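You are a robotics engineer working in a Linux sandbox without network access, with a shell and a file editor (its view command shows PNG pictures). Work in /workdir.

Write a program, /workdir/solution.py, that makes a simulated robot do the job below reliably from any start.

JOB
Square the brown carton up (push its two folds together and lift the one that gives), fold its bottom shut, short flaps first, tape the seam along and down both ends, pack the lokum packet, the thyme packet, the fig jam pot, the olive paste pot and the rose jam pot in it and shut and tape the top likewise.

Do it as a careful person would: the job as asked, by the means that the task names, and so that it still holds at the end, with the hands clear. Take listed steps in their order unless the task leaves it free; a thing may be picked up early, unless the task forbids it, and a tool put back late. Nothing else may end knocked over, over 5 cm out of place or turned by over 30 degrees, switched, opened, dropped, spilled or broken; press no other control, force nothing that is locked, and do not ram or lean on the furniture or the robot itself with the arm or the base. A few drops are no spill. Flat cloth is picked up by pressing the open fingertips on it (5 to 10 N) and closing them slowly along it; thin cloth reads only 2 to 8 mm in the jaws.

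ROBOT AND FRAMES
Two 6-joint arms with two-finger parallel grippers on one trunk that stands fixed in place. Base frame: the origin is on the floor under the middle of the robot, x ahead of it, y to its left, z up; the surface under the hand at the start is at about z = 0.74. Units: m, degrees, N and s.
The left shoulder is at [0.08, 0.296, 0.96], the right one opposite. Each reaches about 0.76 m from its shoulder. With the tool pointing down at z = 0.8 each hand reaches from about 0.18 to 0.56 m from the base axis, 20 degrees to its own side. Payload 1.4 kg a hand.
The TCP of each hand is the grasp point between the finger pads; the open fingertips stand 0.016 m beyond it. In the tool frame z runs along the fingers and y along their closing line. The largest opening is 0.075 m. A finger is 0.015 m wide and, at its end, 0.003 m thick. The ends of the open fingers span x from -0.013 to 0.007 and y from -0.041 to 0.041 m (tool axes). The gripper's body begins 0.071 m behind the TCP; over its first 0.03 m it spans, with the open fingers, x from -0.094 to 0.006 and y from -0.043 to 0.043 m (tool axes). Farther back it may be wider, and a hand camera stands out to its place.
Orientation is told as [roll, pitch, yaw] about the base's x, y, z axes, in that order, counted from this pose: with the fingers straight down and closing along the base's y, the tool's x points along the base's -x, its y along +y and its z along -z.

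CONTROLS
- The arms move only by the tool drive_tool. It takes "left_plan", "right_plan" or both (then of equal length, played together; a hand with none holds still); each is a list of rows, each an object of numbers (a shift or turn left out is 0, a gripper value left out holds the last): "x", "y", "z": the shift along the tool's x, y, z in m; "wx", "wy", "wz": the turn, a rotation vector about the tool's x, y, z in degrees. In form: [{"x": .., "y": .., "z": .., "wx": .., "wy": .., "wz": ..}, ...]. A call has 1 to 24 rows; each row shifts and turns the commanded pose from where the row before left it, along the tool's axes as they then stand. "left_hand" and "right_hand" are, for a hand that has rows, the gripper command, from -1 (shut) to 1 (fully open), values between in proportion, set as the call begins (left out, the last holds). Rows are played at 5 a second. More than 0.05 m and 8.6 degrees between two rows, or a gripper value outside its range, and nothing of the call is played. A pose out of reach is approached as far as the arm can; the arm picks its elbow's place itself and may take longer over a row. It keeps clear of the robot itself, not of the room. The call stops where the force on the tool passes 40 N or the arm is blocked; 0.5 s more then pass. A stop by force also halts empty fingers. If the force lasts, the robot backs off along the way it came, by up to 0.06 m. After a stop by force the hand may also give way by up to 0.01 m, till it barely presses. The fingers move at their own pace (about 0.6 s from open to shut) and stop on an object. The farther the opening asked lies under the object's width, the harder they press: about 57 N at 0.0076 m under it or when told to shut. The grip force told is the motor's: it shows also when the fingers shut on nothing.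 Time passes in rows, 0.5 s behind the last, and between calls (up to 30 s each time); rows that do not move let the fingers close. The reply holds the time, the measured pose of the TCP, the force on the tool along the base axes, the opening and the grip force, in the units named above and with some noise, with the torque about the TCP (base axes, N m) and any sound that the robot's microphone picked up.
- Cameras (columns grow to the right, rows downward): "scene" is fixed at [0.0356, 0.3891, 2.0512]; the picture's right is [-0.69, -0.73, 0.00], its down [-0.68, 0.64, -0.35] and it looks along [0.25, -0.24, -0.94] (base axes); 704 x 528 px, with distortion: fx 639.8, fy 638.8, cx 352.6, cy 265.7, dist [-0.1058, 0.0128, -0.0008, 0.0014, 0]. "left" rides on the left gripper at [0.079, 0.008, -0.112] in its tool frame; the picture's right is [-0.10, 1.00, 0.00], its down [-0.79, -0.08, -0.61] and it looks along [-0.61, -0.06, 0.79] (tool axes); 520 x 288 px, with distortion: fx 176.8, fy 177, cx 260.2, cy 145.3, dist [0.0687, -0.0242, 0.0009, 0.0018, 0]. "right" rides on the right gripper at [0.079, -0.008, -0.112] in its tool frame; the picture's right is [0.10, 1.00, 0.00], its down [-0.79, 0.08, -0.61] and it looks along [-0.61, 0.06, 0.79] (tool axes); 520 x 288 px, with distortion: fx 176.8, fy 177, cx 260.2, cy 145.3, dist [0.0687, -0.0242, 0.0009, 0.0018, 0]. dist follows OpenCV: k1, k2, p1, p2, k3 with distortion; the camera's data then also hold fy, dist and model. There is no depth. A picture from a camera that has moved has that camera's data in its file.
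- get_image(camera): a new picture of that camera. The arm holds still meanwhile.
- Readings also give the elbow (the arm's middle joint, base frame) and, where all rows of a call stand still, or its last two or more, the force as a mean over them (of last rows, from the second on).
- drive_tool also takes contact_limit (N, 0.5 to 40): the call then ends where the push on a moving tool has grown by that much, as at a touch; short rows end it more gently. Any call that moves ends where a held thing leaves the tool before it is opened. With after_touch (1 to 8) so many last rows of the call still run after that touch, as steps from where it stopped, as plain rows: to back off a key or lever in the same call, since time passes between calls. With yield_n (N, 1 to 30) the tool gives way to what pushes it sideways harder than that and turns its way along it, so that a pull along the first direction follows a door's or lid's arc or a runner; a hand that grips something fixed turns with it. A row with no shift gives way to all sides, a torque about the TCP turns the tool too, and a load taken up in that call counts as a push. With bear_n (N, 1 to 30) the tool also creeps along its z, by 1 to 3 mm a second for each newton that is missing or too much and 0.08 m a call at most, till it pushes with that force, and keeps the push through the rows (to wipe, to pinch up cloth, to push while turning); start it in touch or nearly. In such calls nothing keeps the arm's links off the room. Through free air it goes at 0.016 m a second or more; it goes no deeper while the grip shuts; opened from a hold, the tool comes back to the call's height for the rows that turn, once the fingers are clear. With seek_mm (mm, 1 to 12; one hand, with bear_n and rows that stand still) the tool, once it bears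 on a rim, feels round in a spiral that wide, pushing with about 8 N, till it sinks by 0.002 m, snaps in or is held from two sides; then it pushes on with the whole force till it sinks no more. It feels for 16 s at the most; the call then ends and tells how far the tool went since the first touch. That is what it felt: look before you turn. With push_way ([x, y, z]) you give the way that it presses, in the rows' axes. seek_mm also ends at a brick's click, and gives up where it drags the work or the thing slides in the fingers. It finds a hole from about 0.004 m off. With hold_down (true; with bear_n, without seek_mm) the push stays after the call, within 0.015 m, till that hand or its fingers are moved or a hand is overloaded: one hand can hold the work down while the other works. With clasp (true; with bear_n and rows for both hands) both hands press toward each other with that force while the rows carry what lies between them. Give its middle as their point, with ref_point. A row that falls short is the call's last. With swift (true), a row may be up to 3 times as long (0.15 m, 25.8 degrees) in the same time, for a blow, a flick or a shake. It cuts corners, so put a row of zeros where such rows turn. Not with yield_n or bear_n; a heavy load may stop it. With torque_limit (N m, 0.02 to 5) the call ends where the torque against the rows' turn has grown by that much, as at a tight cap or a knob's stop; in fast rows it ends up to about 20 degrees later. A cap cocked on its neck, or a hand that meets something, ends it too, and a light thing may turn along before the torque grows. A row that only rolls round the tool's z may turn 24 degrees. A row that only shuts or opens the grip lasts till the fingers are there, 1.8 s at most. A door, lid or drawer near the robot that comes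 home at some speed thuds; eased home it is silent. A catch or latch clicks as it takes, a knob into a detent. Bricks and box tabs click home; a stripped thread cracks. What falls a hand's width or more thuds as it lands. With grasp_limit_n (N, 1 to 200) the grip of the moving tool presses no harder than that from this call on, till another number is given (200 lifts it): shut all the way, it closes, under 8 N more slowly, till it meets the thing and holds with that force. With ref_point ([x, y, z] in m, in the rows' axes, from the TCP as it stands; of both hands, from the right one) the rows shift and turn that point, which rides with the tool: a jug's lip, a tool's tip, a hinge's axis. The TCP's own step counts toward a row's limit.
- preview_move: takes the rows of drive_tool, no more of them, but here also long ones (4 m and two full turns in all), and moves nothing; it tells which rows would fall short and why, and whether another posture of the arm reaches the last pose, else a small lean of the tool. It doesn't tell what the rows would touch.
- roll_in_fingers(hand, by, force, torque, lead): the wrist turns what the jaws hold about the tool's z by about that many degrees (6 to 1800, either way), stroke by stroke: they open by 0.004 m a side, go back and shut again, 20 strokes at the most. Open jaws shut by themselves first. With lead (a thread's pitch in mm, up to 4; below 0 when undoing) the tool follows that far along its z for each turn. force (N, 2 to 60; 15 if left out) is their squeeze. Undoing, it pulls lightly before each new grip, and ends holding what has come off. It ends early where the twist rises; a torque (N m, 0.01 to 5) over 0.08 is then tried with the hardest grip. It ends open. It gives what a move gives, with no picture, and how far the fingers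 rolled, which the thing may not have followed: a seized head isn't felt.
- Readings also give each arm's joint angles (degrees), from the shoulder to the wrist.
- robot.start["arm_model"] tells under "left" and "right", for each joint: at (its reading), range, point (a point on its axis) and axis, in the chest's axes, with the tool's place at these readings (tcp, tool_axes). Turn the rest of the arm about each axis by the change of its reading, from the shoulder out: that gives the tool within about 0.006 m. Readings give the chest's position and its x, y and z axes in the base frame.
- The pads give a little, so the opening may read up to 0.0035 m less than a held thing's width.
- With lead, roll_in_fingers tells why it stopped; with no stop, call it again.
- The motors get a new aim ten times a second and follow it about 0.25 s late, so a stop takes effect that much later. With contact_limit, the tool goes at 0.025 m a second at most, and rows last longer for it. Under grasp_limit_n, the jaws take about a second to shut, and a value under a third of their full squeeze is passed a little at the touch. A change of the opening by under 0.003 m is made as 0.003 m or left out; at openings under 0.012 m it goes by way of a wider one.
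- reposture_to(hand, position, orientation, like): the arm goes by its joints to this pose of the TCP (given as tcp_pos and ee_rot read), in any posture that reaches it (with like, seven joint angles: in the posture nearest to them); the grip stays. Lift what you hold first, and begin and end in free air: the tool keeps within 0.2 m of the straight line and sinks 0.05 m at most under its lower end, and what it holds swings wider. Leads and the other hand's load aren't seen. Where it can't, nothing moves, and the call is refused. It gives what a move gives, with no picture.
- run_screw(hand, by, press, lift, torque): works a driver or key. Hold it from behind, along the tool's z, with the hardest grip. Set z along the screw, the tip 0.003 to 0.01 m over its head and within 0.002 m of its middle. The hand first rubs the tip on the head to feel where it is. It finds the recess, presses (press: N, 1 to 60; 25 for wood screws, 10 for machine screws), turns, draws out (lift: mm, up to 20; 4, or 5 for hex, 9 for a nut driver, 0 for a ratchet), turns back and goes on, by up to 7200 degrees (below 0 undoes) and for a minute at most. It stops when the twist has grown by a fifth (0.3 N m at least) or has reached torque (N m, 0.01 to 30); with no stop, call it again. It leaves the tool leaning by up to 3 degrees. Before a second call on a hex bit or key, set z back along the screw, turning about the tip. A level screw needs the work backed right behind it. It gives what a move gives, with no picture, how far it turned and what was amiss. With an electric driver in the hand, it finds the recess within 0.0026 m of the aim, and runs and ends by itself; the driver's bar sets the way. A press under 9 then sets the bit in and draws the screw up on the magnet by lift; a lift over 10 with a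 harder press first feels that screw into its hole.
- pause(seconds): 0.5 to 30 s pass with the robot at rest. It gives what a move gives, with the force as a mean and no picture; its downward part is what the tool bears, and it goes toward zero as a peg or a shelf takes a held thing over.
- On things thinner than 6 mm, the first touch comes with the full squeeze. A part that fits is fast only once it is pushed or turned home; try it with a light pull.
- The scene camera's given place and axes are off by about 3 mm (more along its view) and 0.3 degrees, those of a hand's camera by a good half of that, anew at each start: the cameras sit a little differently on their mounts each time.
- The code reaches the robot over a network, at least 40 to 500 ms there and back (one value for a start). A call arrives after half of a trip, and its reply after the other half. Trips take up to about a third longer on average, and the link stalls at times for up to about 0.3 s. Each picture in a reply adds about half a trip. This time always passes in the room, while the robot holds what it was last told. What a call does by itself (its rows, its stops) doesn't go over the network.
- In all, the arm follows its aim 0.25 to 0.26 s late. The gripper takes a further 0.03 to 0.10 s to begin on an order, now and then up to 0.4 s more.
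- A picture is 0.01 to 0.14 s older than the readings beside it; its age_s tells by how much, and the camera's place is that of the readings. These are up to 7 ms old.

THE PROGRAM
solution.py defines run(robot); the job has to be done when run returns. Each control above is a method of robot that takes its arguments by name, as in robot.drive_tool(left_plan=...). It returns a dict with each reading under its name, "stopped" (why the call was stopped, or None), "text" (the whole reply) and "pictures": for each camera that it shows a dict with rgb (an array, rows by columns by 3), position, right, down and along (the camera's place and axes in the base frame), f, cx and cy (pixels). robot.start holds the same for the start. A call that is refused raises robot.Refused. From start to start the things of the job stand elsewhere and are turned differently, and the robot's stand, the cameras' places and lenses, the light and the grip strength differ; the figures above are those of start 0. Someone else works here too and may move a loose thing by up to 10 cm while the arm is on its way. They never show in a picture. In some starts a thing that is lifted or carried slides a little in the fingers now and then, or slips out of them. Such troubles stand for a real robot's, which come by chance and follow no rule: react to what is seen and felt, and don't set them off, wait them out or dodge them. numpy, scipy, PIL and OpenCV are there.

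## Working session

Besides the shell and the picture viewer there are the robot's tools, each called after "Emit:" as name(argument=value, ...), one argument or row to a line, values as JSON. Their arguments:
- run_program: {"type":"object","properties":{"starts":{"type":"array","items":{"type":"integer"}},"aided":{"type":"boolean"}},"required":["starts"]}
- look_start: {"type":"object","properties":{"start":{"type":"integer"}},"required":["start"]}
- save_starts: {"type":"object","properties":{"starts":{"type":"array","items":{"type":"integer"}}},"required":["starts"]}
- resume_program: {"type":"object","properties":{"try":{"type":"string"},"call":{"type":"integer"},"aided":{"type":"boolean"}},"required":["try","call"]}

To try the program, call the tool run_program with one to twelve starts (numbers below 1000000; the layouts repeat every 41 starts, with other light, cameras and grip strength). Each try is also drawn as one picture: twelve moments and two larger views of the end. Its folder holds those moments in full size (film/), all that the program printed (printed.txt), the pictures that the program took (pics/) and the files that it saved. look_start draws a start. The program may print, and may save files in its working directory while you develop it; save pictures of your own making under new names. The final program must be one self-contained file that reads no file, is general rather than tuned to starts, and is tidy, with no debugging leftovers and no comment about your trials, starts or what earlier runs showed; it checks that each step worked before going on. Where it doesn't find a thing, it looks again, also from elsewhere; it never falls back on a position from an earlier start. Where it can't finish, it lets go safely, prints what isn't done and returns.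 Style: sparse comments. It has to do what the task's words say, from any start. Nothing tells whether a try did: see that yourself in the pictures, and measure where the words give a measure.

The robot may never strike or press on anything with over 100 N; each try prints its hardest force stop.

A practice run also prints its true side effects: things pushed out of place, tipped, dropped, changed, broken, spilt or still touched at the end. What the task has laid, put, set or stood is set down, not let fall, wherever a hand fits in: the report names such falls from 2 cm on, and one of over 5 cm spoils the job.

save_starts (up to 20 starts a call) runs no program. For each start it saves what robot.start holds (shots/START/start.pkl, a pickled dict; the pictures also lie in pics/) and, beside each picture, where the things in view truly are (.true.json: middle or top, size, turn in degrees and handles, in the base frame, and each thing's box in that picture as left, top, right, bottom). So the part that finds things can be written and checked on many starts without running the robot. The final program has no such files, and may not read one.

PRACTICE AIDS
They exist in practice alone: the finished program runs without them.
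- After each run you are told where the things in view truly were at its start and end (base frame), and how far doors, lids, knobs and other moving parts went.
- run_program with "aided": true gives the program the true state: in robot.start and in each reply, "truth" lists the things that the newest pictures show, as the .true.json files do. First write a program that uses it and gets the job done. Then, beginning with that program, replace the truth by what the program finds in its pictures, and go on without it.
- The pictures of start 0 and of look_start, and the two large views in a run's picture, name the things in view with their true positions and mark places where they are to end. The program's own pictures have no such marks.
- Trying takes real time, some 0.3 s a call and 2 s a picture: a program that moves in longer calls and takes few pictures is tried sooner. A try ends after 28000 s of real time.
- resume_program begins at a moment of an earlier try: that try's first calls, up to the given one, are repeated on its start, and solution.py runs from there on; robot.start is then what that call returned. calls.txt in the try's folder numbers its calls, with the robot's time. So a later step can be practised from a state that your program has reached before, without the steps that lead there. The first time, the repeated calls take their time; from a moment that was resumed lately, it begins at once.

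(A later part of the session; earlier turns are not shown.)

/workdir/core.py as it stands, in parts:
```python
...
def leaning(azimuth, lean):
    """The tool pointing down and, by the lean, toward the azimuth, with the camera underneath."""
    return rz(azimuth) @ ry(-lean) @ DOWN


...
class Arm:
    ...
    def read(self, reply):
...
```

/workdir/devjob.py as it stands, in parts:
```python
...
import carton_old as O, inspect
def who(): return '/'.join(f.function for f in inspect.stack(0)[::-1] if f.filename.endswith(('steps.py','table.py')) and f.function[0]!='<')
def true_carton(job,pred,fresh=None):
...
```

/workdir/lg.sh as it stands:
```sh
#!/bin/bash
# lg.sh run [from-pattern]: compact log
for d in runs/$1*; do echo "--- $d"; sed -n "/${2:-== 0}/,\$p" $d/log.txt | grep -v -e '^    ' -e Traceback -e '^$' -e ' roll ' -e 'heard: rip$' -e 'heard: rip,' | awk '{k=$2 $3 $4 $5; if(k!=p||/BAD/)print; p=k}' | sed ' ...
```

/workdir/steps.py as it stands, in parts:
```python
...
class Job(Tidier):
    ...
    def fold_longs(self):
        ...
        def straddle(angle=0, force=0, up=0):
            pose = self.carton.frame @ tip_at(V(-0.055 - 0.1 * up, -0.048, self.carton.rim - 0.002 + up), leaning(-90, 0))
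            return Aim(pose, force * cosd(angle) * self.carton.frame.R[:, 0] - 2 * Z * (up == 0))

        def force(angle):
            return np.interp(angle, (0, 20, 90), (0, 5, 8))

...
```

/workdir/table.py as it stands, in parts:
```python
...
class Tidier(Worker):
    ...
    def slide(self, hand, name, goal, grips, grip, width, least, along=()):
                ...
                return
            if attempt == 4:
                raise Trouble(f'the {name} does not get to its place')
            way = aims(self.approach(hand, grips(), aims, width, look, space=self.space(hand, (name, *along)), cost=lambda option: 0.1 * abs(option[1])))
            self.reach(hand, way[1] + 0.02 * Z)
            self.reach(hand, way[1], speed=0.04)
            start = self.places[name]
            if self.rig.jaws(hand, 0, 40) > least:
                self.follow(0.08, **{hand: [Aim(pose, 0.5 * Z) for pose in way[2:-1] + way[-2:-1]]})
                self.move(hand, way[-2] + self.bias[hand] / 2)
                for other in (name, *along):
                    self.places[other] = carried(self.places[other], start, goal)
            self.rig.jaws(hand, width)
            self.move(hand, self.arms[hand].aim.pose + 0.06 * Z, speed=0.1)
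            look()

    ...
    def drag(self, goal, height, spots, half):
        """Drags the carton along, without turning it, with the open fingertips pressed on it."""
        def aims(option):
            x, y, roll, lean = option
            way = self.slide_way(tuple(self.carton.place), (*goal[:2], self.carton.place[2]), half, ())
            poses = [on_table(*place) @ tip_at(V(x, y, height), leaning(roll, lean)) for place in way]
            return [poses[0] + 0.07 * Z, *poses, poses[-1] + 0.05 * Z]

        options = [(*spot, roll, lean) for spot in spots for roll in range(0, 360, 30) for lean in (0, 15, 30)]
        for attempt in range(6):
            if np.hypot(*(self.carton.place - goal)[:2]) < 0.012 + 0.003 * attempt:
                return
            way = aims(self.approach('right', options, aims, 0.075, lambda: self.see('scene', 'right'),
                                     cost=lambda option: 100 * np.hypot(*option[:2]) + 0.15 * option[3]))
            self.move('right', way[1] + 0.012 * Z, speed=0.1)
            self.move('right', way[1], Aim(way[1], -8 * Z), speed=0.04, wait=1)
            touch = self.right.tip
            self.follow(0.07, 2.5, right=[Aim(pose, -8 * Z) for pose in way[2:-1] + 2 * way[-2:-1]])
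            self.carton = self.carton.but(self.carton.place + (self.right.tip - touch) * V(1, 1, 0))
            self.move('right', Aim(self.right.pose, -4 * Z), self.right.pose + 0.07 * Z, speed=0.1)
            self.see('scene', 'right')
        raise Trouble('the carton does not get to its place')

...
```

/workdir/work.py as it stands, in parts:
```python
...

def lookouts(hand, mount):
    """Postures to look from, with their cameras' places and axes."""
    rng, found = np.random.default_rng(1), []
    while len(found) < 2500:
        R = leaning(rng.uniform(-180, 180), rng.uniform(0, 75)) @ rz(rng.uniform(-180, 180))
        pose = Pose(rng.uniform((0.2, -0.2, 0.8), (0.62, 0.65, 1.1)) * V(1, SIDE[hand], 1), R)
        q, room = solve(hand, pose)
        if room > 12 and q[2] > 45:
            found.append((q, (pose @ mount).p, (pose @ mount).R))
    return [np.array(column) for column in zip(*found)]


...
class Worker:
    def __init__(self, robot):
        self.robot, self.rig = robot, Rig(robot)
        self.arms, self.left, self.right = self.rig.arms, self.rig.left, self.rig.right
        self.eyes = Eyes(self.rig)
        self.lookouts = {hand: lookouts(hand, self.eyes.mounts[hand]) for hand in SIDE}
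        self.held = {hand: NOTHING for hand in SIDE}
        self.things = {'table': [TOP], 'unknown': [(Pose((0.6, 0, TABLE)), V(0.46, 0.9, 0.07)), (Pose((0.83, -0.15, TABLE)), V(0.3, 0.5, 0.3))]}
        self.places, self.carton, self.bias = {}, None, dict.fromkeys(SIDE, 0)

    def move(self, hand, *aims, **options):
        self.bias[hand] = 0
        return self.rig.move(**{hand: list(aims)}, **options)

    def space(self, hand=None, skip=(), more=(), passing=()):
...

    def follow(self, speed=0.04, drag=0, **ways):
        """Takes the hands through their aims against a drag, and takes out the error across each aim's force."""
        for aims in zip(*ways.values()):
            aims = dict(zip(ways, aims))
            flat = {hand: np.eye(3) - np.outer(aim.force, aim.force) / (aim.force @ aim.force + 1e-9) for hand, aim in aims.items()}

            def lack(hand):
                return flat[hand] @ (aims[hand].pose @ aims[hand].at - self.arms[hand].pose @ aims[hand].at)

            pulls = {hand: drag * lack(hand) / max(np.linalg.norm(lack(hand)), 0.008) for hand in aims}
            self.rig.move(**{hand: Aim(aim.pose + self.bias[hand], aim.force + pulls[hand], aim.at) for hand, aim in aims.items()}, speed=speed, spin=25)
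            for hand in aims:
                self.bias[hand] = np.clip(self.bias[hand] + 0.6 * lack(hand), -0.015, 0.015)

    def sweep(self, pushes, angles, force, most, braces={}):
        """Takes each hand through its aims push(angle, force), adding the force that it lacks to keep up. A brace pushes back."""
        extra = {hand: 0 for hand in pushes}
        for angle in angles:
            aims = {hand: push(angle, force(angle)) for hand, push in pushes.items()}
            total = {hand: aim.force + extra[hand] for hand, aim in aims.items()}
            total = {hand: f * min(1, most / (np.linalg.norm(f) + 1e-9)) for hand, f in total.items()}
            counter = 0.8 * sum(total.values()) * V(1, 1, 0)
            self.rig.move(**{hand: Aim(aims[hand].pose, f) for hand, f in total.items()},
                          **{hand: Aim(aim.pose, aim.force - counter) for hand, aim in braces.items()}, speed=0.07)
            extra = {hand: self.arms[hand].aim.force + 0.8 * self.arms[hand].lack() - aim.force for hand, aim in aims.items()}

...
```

```bash
cd /workdir; python - <<'E'
w=open('work.py').read()
old=w[w.index("    def follow(self"):w.index("    def sweep(self")]
new='''    def follow(self, speed=0.04, drag=0, **ways):
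        """Takes the hands through their aims against a drag, and takes out the error across each aim's force."""
        for aims in zip(*ways.values()):
            aims, sent = dict(zip(ways, aims)), {}
            for hand, aim in aims.items():
                step = across(aim.pose @ aim.at - self.led.get(hand, self.arms[hand].aim.pose) @ aim.at, aim.force)
                sent[hand] = Aim(aim.pose + self.bias[hand], aim.force + drag * step / max(np.linalg.norm(step), 0.005), aim.at)
            self.rig.move(**sent, speed=speed, spin=25)
            for hand, aim in aims.items():
                miss = across(aim.pose @ aim.at - self.arms[hand].pose @ aim.at, aim.force)
                self.led[hand], self.bias[hand] = aim.pose, np.clip(self.bias[hand] + 0.6 * miss, -0.015, 0.015)

'''
w=w.replace(old,new).replace("        self.bias[hand] = 0\n","        self.bias[hand] = 0\n        self.led.pop(hand, None)\n").replace("self.places, self.carton, self.bias = {}, None, dict.fromkeys(SIDE, 0)","self.places, self.carton, self.bias, self.led = {}, None, dict.fromkeys(SIDE, 0), {}")
w=w.replace("def lookouts(","def across(v, way):\n    return v - way * (way @ v) / (way @ way + 1e-9)\n\n\ndef lookouts(",1)
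open('work.py','w').write(w)
t=open('table.py').read()
t=t.replace("way[2:-1] + 2 * way[-2:-1]","way[2:-1] + way[-2:-1]")
open('table.py','w').write(t)
s=open('steps.py').read()
s=s.replace("self.carton.rim - 0.002 + up), leaning(-90, 0))","self.carton.rim - 0.002 + up), leaning(-90, 16 if self.carton.stance == 'open' else 5))")
open('steps.py','w').write(s)
E
python dry.py 123456789 34 3 | grep -v -e 'splay'  -e 'ROOM.* [0-7]$'  | cut -c1-220
```

```text
layout 34 front 218 rear 628
   ARMS fold_bottom/fold_longs 7
   TIGHTl turn_over/both 0 [ 24.  65.  32.  84.  30. -90.]
   ARMS fold_top/fold_longs 7
   time 876
layout 3 front 314 rear 732
   tray (604 168 162.0) (524 208 162.0)
   ARMS fold_bottom/fold_longs 7
   TIGHTl turn_over/both 0 [ 24.  65.  32.  84.  30. -90.]
   TIGHTr fold_top/fold_top_shorts -4 [ 24.  63.  26.  95.  58. -86.]
   ARMS fold_top/fold_longs 7
   time 950
```

Emit:
run_program(
  starts=[34,7,13],
  aided=true,
)

```text
start 34: the program ran to its end; ended at 376 s after 231 calls; force stops 0; side effects: w carton left bottom is still touched; w carton back bottom is still touched; w carton front bottom is still touched; picture: runs/059_start34/film.png
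truly, at the start (base frame, m): brown carton middle [0.444, -0.048, 0.742], turned -100.0 degrees; lokum packet middle [0.545, 0.395, 0.759], turned -77.0 degrees; brown carton inside top [0.4, -0.04, 0.813], turned -100.0 degrees; thyme packet middle [0.571, 0.278, 0.761], turned -77.0 degrees; fig jam pot middle [0.614, 0.441, 0.765], turned -77.0 degrees; olive paste pot middle [0.632, 0.363, 0.765], turned -77.0 degrees; rose jam pot middle [0.649, 0.285, 0.765], turned -77.0 degrees; brown carton left bottom flap middle [0.368, -0.004, 0.748], turned to 0.0 degrees (shut 90.0, open 0.0); brown carton front bottom flap middle [0.359, -0.033, 0.742], turned to 0.0 degrees (shut 90.0, open 0.0); brown carton back bottom flap middle [0.334, -0.171, 0.751], turned to 0.0 degrees (shut 90.0, open 0.0); brown carton left wall middle [0.449, -0.019, 0.748], turned to 2.0 degrees (shut 90.0, open 0.0); brown carton back wall middle [0.419, -0.186, 0.751], turned to 178.0 degrees (shut 90.0, open 0.0); brown carton left top flap middle [0.53, -0.033, 0.748], turned to 0.0 degrees (shut 90.0, open 0.0); brown carton front top flap middle [0.529, -0.063, 0.742], turned to 0.0 degrees (shut 90.0, open 0.0); brown carton back top flap middle [0.504, -0.201, 0.751], turned to 0.0 degrees (shut 90.0, open 0.0)
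truly, at the end (base frame, m): brown carton middle [0.4, -0.085, 0.861], turned -31.0 degrees; lokum packet middle [0.545, 0.395, 0.759], turned -77.0 degrees; brown carton inside top [0.437, -0.024, 0.906], turned -31.0 degrees; thyme packet middle [0.571, 0.278, 0.761], turned -77.0 degrees; fig jam pot middle [0.614, 0.441, 0.765], turned -77.0 degrees; olive paste pot middle [0.632, 0.363, 0.765], turned -77.0 degrees; rose jam pot middle [0.649, 0.285, 0.765], turned -77.0 degrees; brown carton front bottom flap middle [0.399, -0.087, 0.947], turned to -2.7 degrees (shut 90.0, open 0.0); brown carton right bottom flap middle [0.495, -0.058, 0.909], turned to 89.0 degrees (shut 90.0, open 0.0); brown carton left bottom flap middle [0.381, 0.009, 0.907], turned to 91.7 degrees (shut 90.0, open 0.0); brown carton back bottom flap middle [0.459, 0.007, 0.921], turned to 75.5 degrees (shut 90.0, open 0.0); brown carton front top flap middle [0.398, -0.089, 0.775], turned to -6.7 degrees (shut 90.0, open 0.0); brown carton right wall middle [0.526, -0.077, 0.861], turned to 88.7 degrees (shut 90.0, open 0.0); brown carton left wall middle [0.351, 0.028, 0.861], turned to 88.7 degrees (shut 90.0, open 0.0); brown carton back wall middle [0.477, 0.036, 0.861], turned to 91.3 degrees (shut 90.0, open 0.0); brown carton right top flap middle [0.526, -0.077, 0.779], turned to 0.0 degrees (shut 90.0, open 0.0)
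truly, parts that move: brown carton left bottom flap turns from 90 (shut) to 0 (open) degrees: 0 at the start, 0 to 145.2 on the way, 91.7 at the end; brown carton front bottom flap turns from 90 (shut) to 0 (open) degrees: 0 at the start, -4 to 2.6 on the way, -2.7 at the end; brown carton back bottom flap turns from 90 (shut) to 0 (open) degrees: 0 at the start, -10.9 to 90.5 on the way, 75.5 at the end; brown carton left wall turns from 90 (shut) to 0 (open) degrees: 2 at the start, 2 to 115.5 on the way, 88.7 at the end; brown carton back wall turns from 90 (shut) to 0 (open) degrees: 178 at the start, 64.5 to 178 on the way, 91.3 at the end; brown carton left top flap turns from 90 (shut) to 0 (open) degrees: 0 at the start, 0 to 0 on the way, 0 at the end; brown carton front top flap turns from 90 (shut) to 0 (open) degrees: 0 at the start, -6.7 to 2.8 on the way, -6.7 at the end; brown carton back top flap turns from 90 (shut) to 0 (open) degrees: 0 at the start, -0.6 to 2.6 on the way, 2.6 at the end
EXC Refused('it found no way there; nothing moved')

start 7: the program ran to its end; ended at 313 s after 177 calls; force stops 0; side effects: none; picture: runs/059_start7/film.png
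truly, at the start (base frame, m): brown carton middle [0.494, -0.031, 0.742], turned -129.0 degrees; lokum packet middle [0.555, 0.394, 0.759], turned -168.0 degrees; brown carton inside top [0.459, -0.003, 0.813], turned -129.0 degrees; thyme packet middle [0.437, 0.37, 0.761], turned -168.0 degrees; fig jam pot middle [0.6, 0.324, 0.765], turned -168.0 degrees; olive paste pot middle [0.521, 0.308, 0.765], turned -168.0 degrees; rose jam pot middle [0.443, 0.292, 0.765], turned -168.0 degrees; brown carton back bottom flap middle [0.338, -0.085, 0.751], turned to 0.0 degrees (shut 90.0, open 0.0); brown carton right bottom flap middle [0.322, -0.111, 0.744], turned to -0.0 degrees (shut 90.0, open 0.0); brown carton back wall middle [0.405, -0.14, 0.751], turned to 178.0 degrees (shut 90.0, open 0.0); brown carton front bottom flap middle [0.427, 0.023, 0.742], turned to 0.0 degrees (shut 90.0, open 0.0); brown carton left bottom flap middle [0.449, 0.044, 0.748], turned to 0.0 degrees (shut 90.0, open 0.0); brown carton left wall middle [0.513, -0.008, 0.748], turned to 2.0 degrees (shut 90.0, open 0.0); brown carton back top flap middle [0.472, -0.194, 0.751], turned to 0.0 degrees (shut 90.0, open 0.0); brown carton front top flap middle [0.561, -0.086, 0.742], turned to 0.0 degrees (shut 90.0, open 0.0); brown carton left top flap middle [0.577, -0.06, 0.748], turned to 0.0 degrees (shut 90.0, open 0.0)
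truly, at the end (base frame, m): brown carton middle [0.335, -0.121, 0.861], turned -89.0 degrees; lokum packet middle [0.555, 0.394, 0.759], turned -168.0 degrees; brown carton inside top [0.407, -0.12, 0.906], turned -89.0 degrees; thyme packet middle [0.437, 0.37, 0.761], turned -168.0 degrees; fig jam pot middle [0.6, 0.324, 0.765], turned -168.0 degrees; olive paste pot middle [0.521, 0.308, 0.765], turned -168.0 degrees; rose jam pot middle [0.443, 0.292, 0.765], turned -168.0 degrees; brown carton front bottom flap middle [0.334, -0.121, 0.948], turned to -1.1 degrees (shut 90.0, open 0.0); brown carton right bottom flap middle [0.409, -0.19, 0.912], turned to 84.3 degrees (shut 90.0, open 0.0); brown carton right wall middle [0.408, -0.226, 0.861], turned to 87.2 degrees (shut 90.0, open 0.0); brown carton back bottom flap middle [0.479, -0.126, 0.948], turned to -0.5 degrees (shut 90.0, open 0.0); brown carton left bottom flap middle [0.404, -0.057, 0.903], turned to 98.3 degrees (shut 90.0, open 0.0); brown carton back wall middle [0.479, -0.126, 0.861], turned to 92.8 degrees (shut 90.0, open 0.0); brown carton left wall middle [0.406, -0.022, 0.861], turned to 87.2 degrees (shut 90.0, open 0.0); brown carton right top flap middle [0.408, -0.226, 0.779], turned to -0.0 degrees (shut 90.0, open 0.0); brown carton front top flap middle [0.335, -0.121, 0.775], turned to 0.2 degrees (shut 90.0, open 0.0)
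truly, parts that move: brown carton back bottom flap turns from 90 (shut) to 0 (open) degrees: 0 at the start, -2.6 to 2.6 on the way, -0.5 at the end; brown carton right bottom flap turns from 90 (shut) to 0 (open) degrees: -0 at the start, -0 to 139.6 on the way, 84.3 at the end; brown carton back wall turns from 90 (shut) to 0 (open) degrees: 178 at the start, 64.3 to 178 on the way, 92.8 at the end; brown carton front bottom flap turns from 90 (shut) to 0 (open) degrees: 0 at the start, -3.7 to 0 on the way, -1.1 at the end; brown carton left bottom flap turns from 90 (shut) to 0 (open) degrees: 0 at the start, 0 to 149 on the way, 98.3 at the end; brown carton left wall turns from 90 (shut) to 0 (open) degrees: 2 at the start, 2 to 115.7 on the way, 87.2 at the end; brown carton back top flap turns from 90 (shut) to 0 (open) degrees: 0 at the start, 0 to 0.7 on the way, 0.7 at the end; brown carton front top flap turns from 90 (shut) to 0 (open) degrees: 0 at the start, 0 to 1.5 on the way, 0.2 at the end
EXC Trouble('the right hand cannot get there')

start 13: the program ran to its end; ended at 422 s after 235 calls; force stops 0; side effects: w gifts was pushed out of place; picture: runs/059_start13/film.png
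truly, at the start (base frame, m): brown carton middle [0.45, -0.255, 0.742], turned -116.0 degrees; lokum packet middle [0.43, 0.178, 0.759], turned -75.0 degrees; brown carton inside top [0.41, -0.235, 0.813], turned -116.0 degrees; thyme packet middle [0.462, 0.062, 0.761], turned -75.0 degrees; fig jam pot middle [0.498, 0.227, 0.765], turned -75.0 degrees; olive paste pot middle [0.519, 0.15, 0.765], turned -75.0 degrees; rose jam pot middle [0.54, 0.073, 0.765], turned -75.0 degrees; brown carton left bottom flap middle [0.39, -0.191, 0.748], turned to 0.0 degrees (shut 90.0, open 0.0); brown carton front bottom flap middle [0.373, -0.217, 0.742], turned to 0.0 degrees (shut 90.0, open 0.0); brown carton back bottom flap middle [0.311, -0.342, 0.751], turned to 0.0 degrees (shut 90.0, open 0.0); brown carton left wall middle [0.464, -0.228, 0.748], turned to 2.0 degrees (shut 90.0, open 0.0); brown carton back wall middle [0.389, -0.38, 0.751], turned to 178.0 degrees (shut 90.0, open 0.0); brown carton left top flap middle [0.538, -0.264, 0.748], turned to 0.0 degrees (shut 90.0, open 0.0); brown carton front top flap middle [0.528, -0.293, 0.742], turned to 0.0 degrees (shut 90.0, open 0.0); brown carton back top flap middle [0.467, -0.418, 0.751], turned to 0.0 degrees (shut 90.0, open 0.0); carton leaflet middle [0.714, -0.3, 0.873], turned -85.0 degrees
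truly, at the end (base frame, m): brown carton middle [0.338, -0.117, 0.861], turned -89.0 degrees; lokum packet middle [0.413, 0.152, 0.759], turned -4.0 degrees; brown carton inside top [0.41, -0.116, 0.906], turned -89.0 degrees; thyme packet middle [0.534, 0.143, 0.761], turned -4.0 degrees; fig jam pot middle [0.389, 0.232, 0.765], turned -4.0 degrees; olive paste pot middle [0.469, 0.225, 0.765], turned -4.0 degrees; rose jam pot middle [0.549, 0.218, 0.765], turned -4.0 degrees; brown carton front bottom flap middle [0.338, -0.117, 0.948], turned to -1.2 degrees (shut 90.0, open 0.0); brown carton right bottom flap middle [0.412, -0.186, 0.912], turned to 83.7 degrees (shut 90.0, open 0.0); brown carton right wall middle [0.411, -0.221, 0.861], turned to 87.2 degrees (shut 90.0, open 0.0); brown carton back bottom flap middle [0.482, -0.122, 0.948], turned to 0.5 degrees (shut 90.0, open 0.0); brown carton left bottom flap middle [0.408, -0.053, 0.911], turned to 85.1 degrees (shut 90.0, open 0.0); brown carton back wall middle [0.482, -0.122, 0.861], turned to 92.8 degrees (shut 90.0, open 0.0); brown carton left wall middle [0.409, -0.018, 0.861], turned to 87.2 degrees (shut 90.0, open 0.0); brown carton front top flap middle [0.339, -0.117, 0.775], turned to 0.6 degrees (shut 90.0, open 0.0); brown carton back top flap middle [0.481, -0.122, 0.775], turned to 1.5 degrees (shut 90.0, open 0.0)
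truly, parts that move: brown carton left bottom flap turns from 90 (shut) to 0 (open) degrees: 0 at the start, 0 to 140.8 on the way, 85.1 at the end; brown carton front bottom flap turns from 90 (shut) to 0 (open) degrees: 0 at the start, -3.1 to 0.1 on the way, -1.2 at the end; brown carton back bottom flap turns from 90 (shut) to 0 (open) degrees: 0 at the start, -3.3 to 4.2 on the way, 0.5 at the end; brown carton left wall turns from 90 (shut) to 0 (open) degrees: 2 at the start, 2 to 113.8 on the way, 87.2 at the end; brown carton back wall turns from 90 (shut) to 0 (open) degrees: 178 at the start, 66.2 to 178 on the way, 92.8 at the end; brown carton left top flap turns from 90 (shut) to 0 (open) degrees: 0 at the start, 0 to 0 on the way, 0 at the end; brown carton front top flap turns from 90 (shut) to 0 (open) degrees: 0 at the start, 0 to 1.4 on the way, 0.6 at the end; brown carton back top flap turns from 90 (shut) to 0 (open) degrees: 0 at the start, 0 to 1.5 on the way, 1.5 at the end
EXC Trouble('the right hand cannot get there')
```

```bash
cd /workdir; W=170 ./lg.sh 059 "== 1" | grep -v -e harness -e devjob
```

```text
--- runs/059_start13
#84 == 1 t=154 cpu=20 real=159
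#88 see drag l(420 -317 -26.2) 2 [7, -6] [ 0. -0.] 
#100 see drag l(431 -120 -24.5) 2 [7, -5] [ 0. -1.] 
#115 see drag l(433 -107 -24.9) 2 [7, -6] [-0. -1.] 
#119 see spin_flat l(433 -107 -24.9) 2 [9, -5] [ 0. -1.] 
#136 see spin_flat l(431 -87 -2.6) 2 [7, -5] [-0. -1.] 
#144 see pin l(431 -87 -2.6) 2 [7, -6] [ 0. -1.] 
#151 note pin -5.6 8.5 7.8 2.3
#161 see open_flat l(439 -52 -4.7) 59 [6, -6] [-0. -1.] 
#167 see stand_up l(439 -52 -4.8) 59 [6, -5] [-0. -1.] 
#180 see stand_up o(402 -75 -0.2) 55 -0,0,1,0 [-5, -1] [ 2. -2.] 
#180 == 2 t=311 cpu=24 real=329
#185 see take_flap o(402 -76 -0.2) 55 -0,0,1,0 [2, -5] [ 2. -1.] 
#195 see fold_bottom o(397 -152 0.9) 55 -2,0,1,0 [5, -5] [-1. -0.] 
#203 note crease far o(408 -121 0.7) 86 -3,138,1,0 0
#208 see fold_short o(408 -120 0.7) 87 -3,100,0,0 [6, -4] [-0. 1.] 
#212 see take_flap o(408 -120 0.7) 87 -3,99,0,0 [6, -5] [-0. 1.] 
#225 note crease near o(411 -116 0.5) 90 -3,84,0,141 0
#230 see fold_short o(410 -120 0.6) 87 -3,84,0,85 [5, -5] [-0. 0.] 
#235 choose (-0.04, 0, 1) [(0, 114, 20), (13, 114, 20), (-1, 113, 20), (-2, 112, 20)] [ 25. 18. 72. 88. 88. -121.]
#235 EXC ~~~~~~~~~~~~~~~~~~~^^
 steps.py 232, in fold_bottom
 steps.py 159, in shift
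 steps.py 138, in take_flap
 work.py 96, in approach
 work.py 80, in choose
core.Trouble: the right hand cannot get there
--- runs/059_start34
#60 == 1 t=116 cpu=19 real=118
#64 see spin_flat l(431 -117 -10.1) 2 [-1, 3] [ 0. -0.] 
#68 see spin_flat l(432 -117 -10.1) 2 [-2, 2] [-0. -0.] 
#81 see spin_flat l(442 -94 -0.7) 2 [-3, 3] [-0. -0.] 
#88 see pin l(442 -94 -0.6) 2 [-2, 2] [ 0. -0.] 
#97 note pin -3.8 4.1 4.4 5.0 7.1 3.3
#107 see open_flat l(451 -59 -2.5) 60 [-2, 2] [-0. -0.] 
#113 see stand_up l(451 -59 -2.5) 60 [-2, 2] [-0. -1.] 
#127 see stand_up o(407 -86 -0.6) 58 -0,1,1,0 [-4, 3] [-0. 1.] 
#127 == 2 t=220 cpu=22 real=228
#132 see take_flap o(407 -86 -0.7) 58 -0,1,1,0 [-3, 2] [-0. 0.] 
#142 see fold_bottom o(403 -156 0.4) 59 -2,1,1,0 [-4, 3] [-0. -0.] 
#149 note crease far o(415 -132 -1.2) 86 -3,135,-1,0 0
#154 see fold_short o(415 -130 -0.4) 87 -3,98,-1,0 [-4, 1] [0. 1.] BAD o(411 -129 -0.4) 88 -4,83,1,-1 
#158 see take_flap o(415 -130 -0.3) 87 -3,98,-1,0 [-3, 1] [-0. 1.] 
#171 note crease near o(416 -126 -0.7) 91 -4,82,-1,144 0
#176 see fold_short o(415 -131 -0.7) 87 -3,82,-1,103 [-3, 4] [0. 0.] BAD o(412 -127 -0.5) 88 -5,94,3,85 
#185 see take_flap o(415 -131 -0.7) 87 -1,82,-1,103 [-4, 3] [ 0. -0.] 
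#198 see fold_longs o(424 -84 55.7) 87 -1,82,-1,102 [-5, 3] [ 0. -0.] BAD o(420 -81 55.9) 87 0,97,-8,105 
#214 note crease back [[-2.3, 1.1, -4.6], [1.5, 0.0, -4.1]] o(421 -85 56.2) 88 0,94,90,90 0
#220 see fold_longs o(421 -85 56.2) 88 0,91,90,90 [-4, 3] [-0. 0.] 
#230 TXT left hand out of reach, approached as far as the arm can: row 1 (row 1: the arm would meet the other arm; short by 0.007 m and 1.0 degrees)
#230 REFUSED reposture_to it found no way there; nothing moved
#230 EXC ^^^^^^^^^^^^^^^^^^^^^^^^^^^^^^^^^^^^^^^^^^^^^^^^^^^^^^^^^^^^^^^^^^^^^^^^^^^^^^^^^^^^^
 core.py 347, in move
 core.py 359, in anchor
Refused: it found no way there; nothing moved
--- runs/059_start7
#59 == 1 t=110 cpu=20 real=116
#63 see spin_flat l(450 -85 -39.3) 2 [10, -4] [ 0. -0.] 
#79 see spin_flat l(435 -80 -4.5) 2 [8, -5] [-0. -1.] 
#86 see pin l(435 -80 -4.5) 2 [8, -5] [ 0. -0.] 
#92 note pin -3.0 5.3 4.9 2.8
#102 see open_flat l(444 -47 -5.7) 61 [8, -5] [-0. -1.] 
#108 see stand_up l(444 -47 -5.7) 61 [8, -3] [-0. 0.] 
#122 see stand_up o(415 -76 -1.6) 52 -0,1,1,0 [-22, -8] [1. 8.] BAD o(394 -84 -0.6) 61 -1,7,5,1 
#122 == 2 t=213 cpu=23 real=227
#127 see take_flap o(416 -76 -1.7) 52 -0,1,1,0 [6, -3] [ 0. -0.] 
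#137 see fold_bottom o(393 -156 0.3) 56 -2,1,1,0 [7, -3] [ 0. -1.] 
#145 note crease far o(403 -125 0.7) 86 -3,139,-0,0 0
#150 see fold_short o(403 -124 0.8) 87 -3,100,-0,0 [7, -3] [0. 1.] 
#154 see take_flap o(403 -124 0.8) 87 -3,100,-0,0 [7, -4] [-0. 0.] 
#167 note crease near o(407 -120 0.7) 90 -4,84,-0,145 0
#172 see fold_short o(407 -124 0.7) 87 -4,84,-0,98 [6, -1] [ 0. -0.] 
#177 choose (0.04, 0, -1) [(-2, 117, 20), (-1, 117, 20), (9, 114, 20), (-4, 114, 20)] [26. 21. 69. 88. 88. 60.]
#177 EXC ~~~~~~~~~~~~~~~~~~~^^
 steps.py 232, in fold_bottom
 steps.py 159, in shift
 steps.py 138, in take_flap
 work.py 96, in approach
 work.py 80, in choose
core.Trouble: the right hand cannot get there
```

```bash
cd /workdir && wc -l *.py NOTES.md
```

```text
   140 base.py
    57 carton.py
    31 carton_old.py
   378 core.py
    41 dev.py
    86 devjob.py
    67 dry.py
   133 eyes.py
    63 fitflat.py
    63 harness.py
   481 job.py
    26 kin.py
   121 lab.py
    97 plan.py
    20 pv.py
    97 room.py
   278 sight.py
     3 solution.py
   479 steps.py
    27 t.py
   216 table.py
    25 truecam.py
   235 work.py
    86 NOTES.md
  3250 total
```

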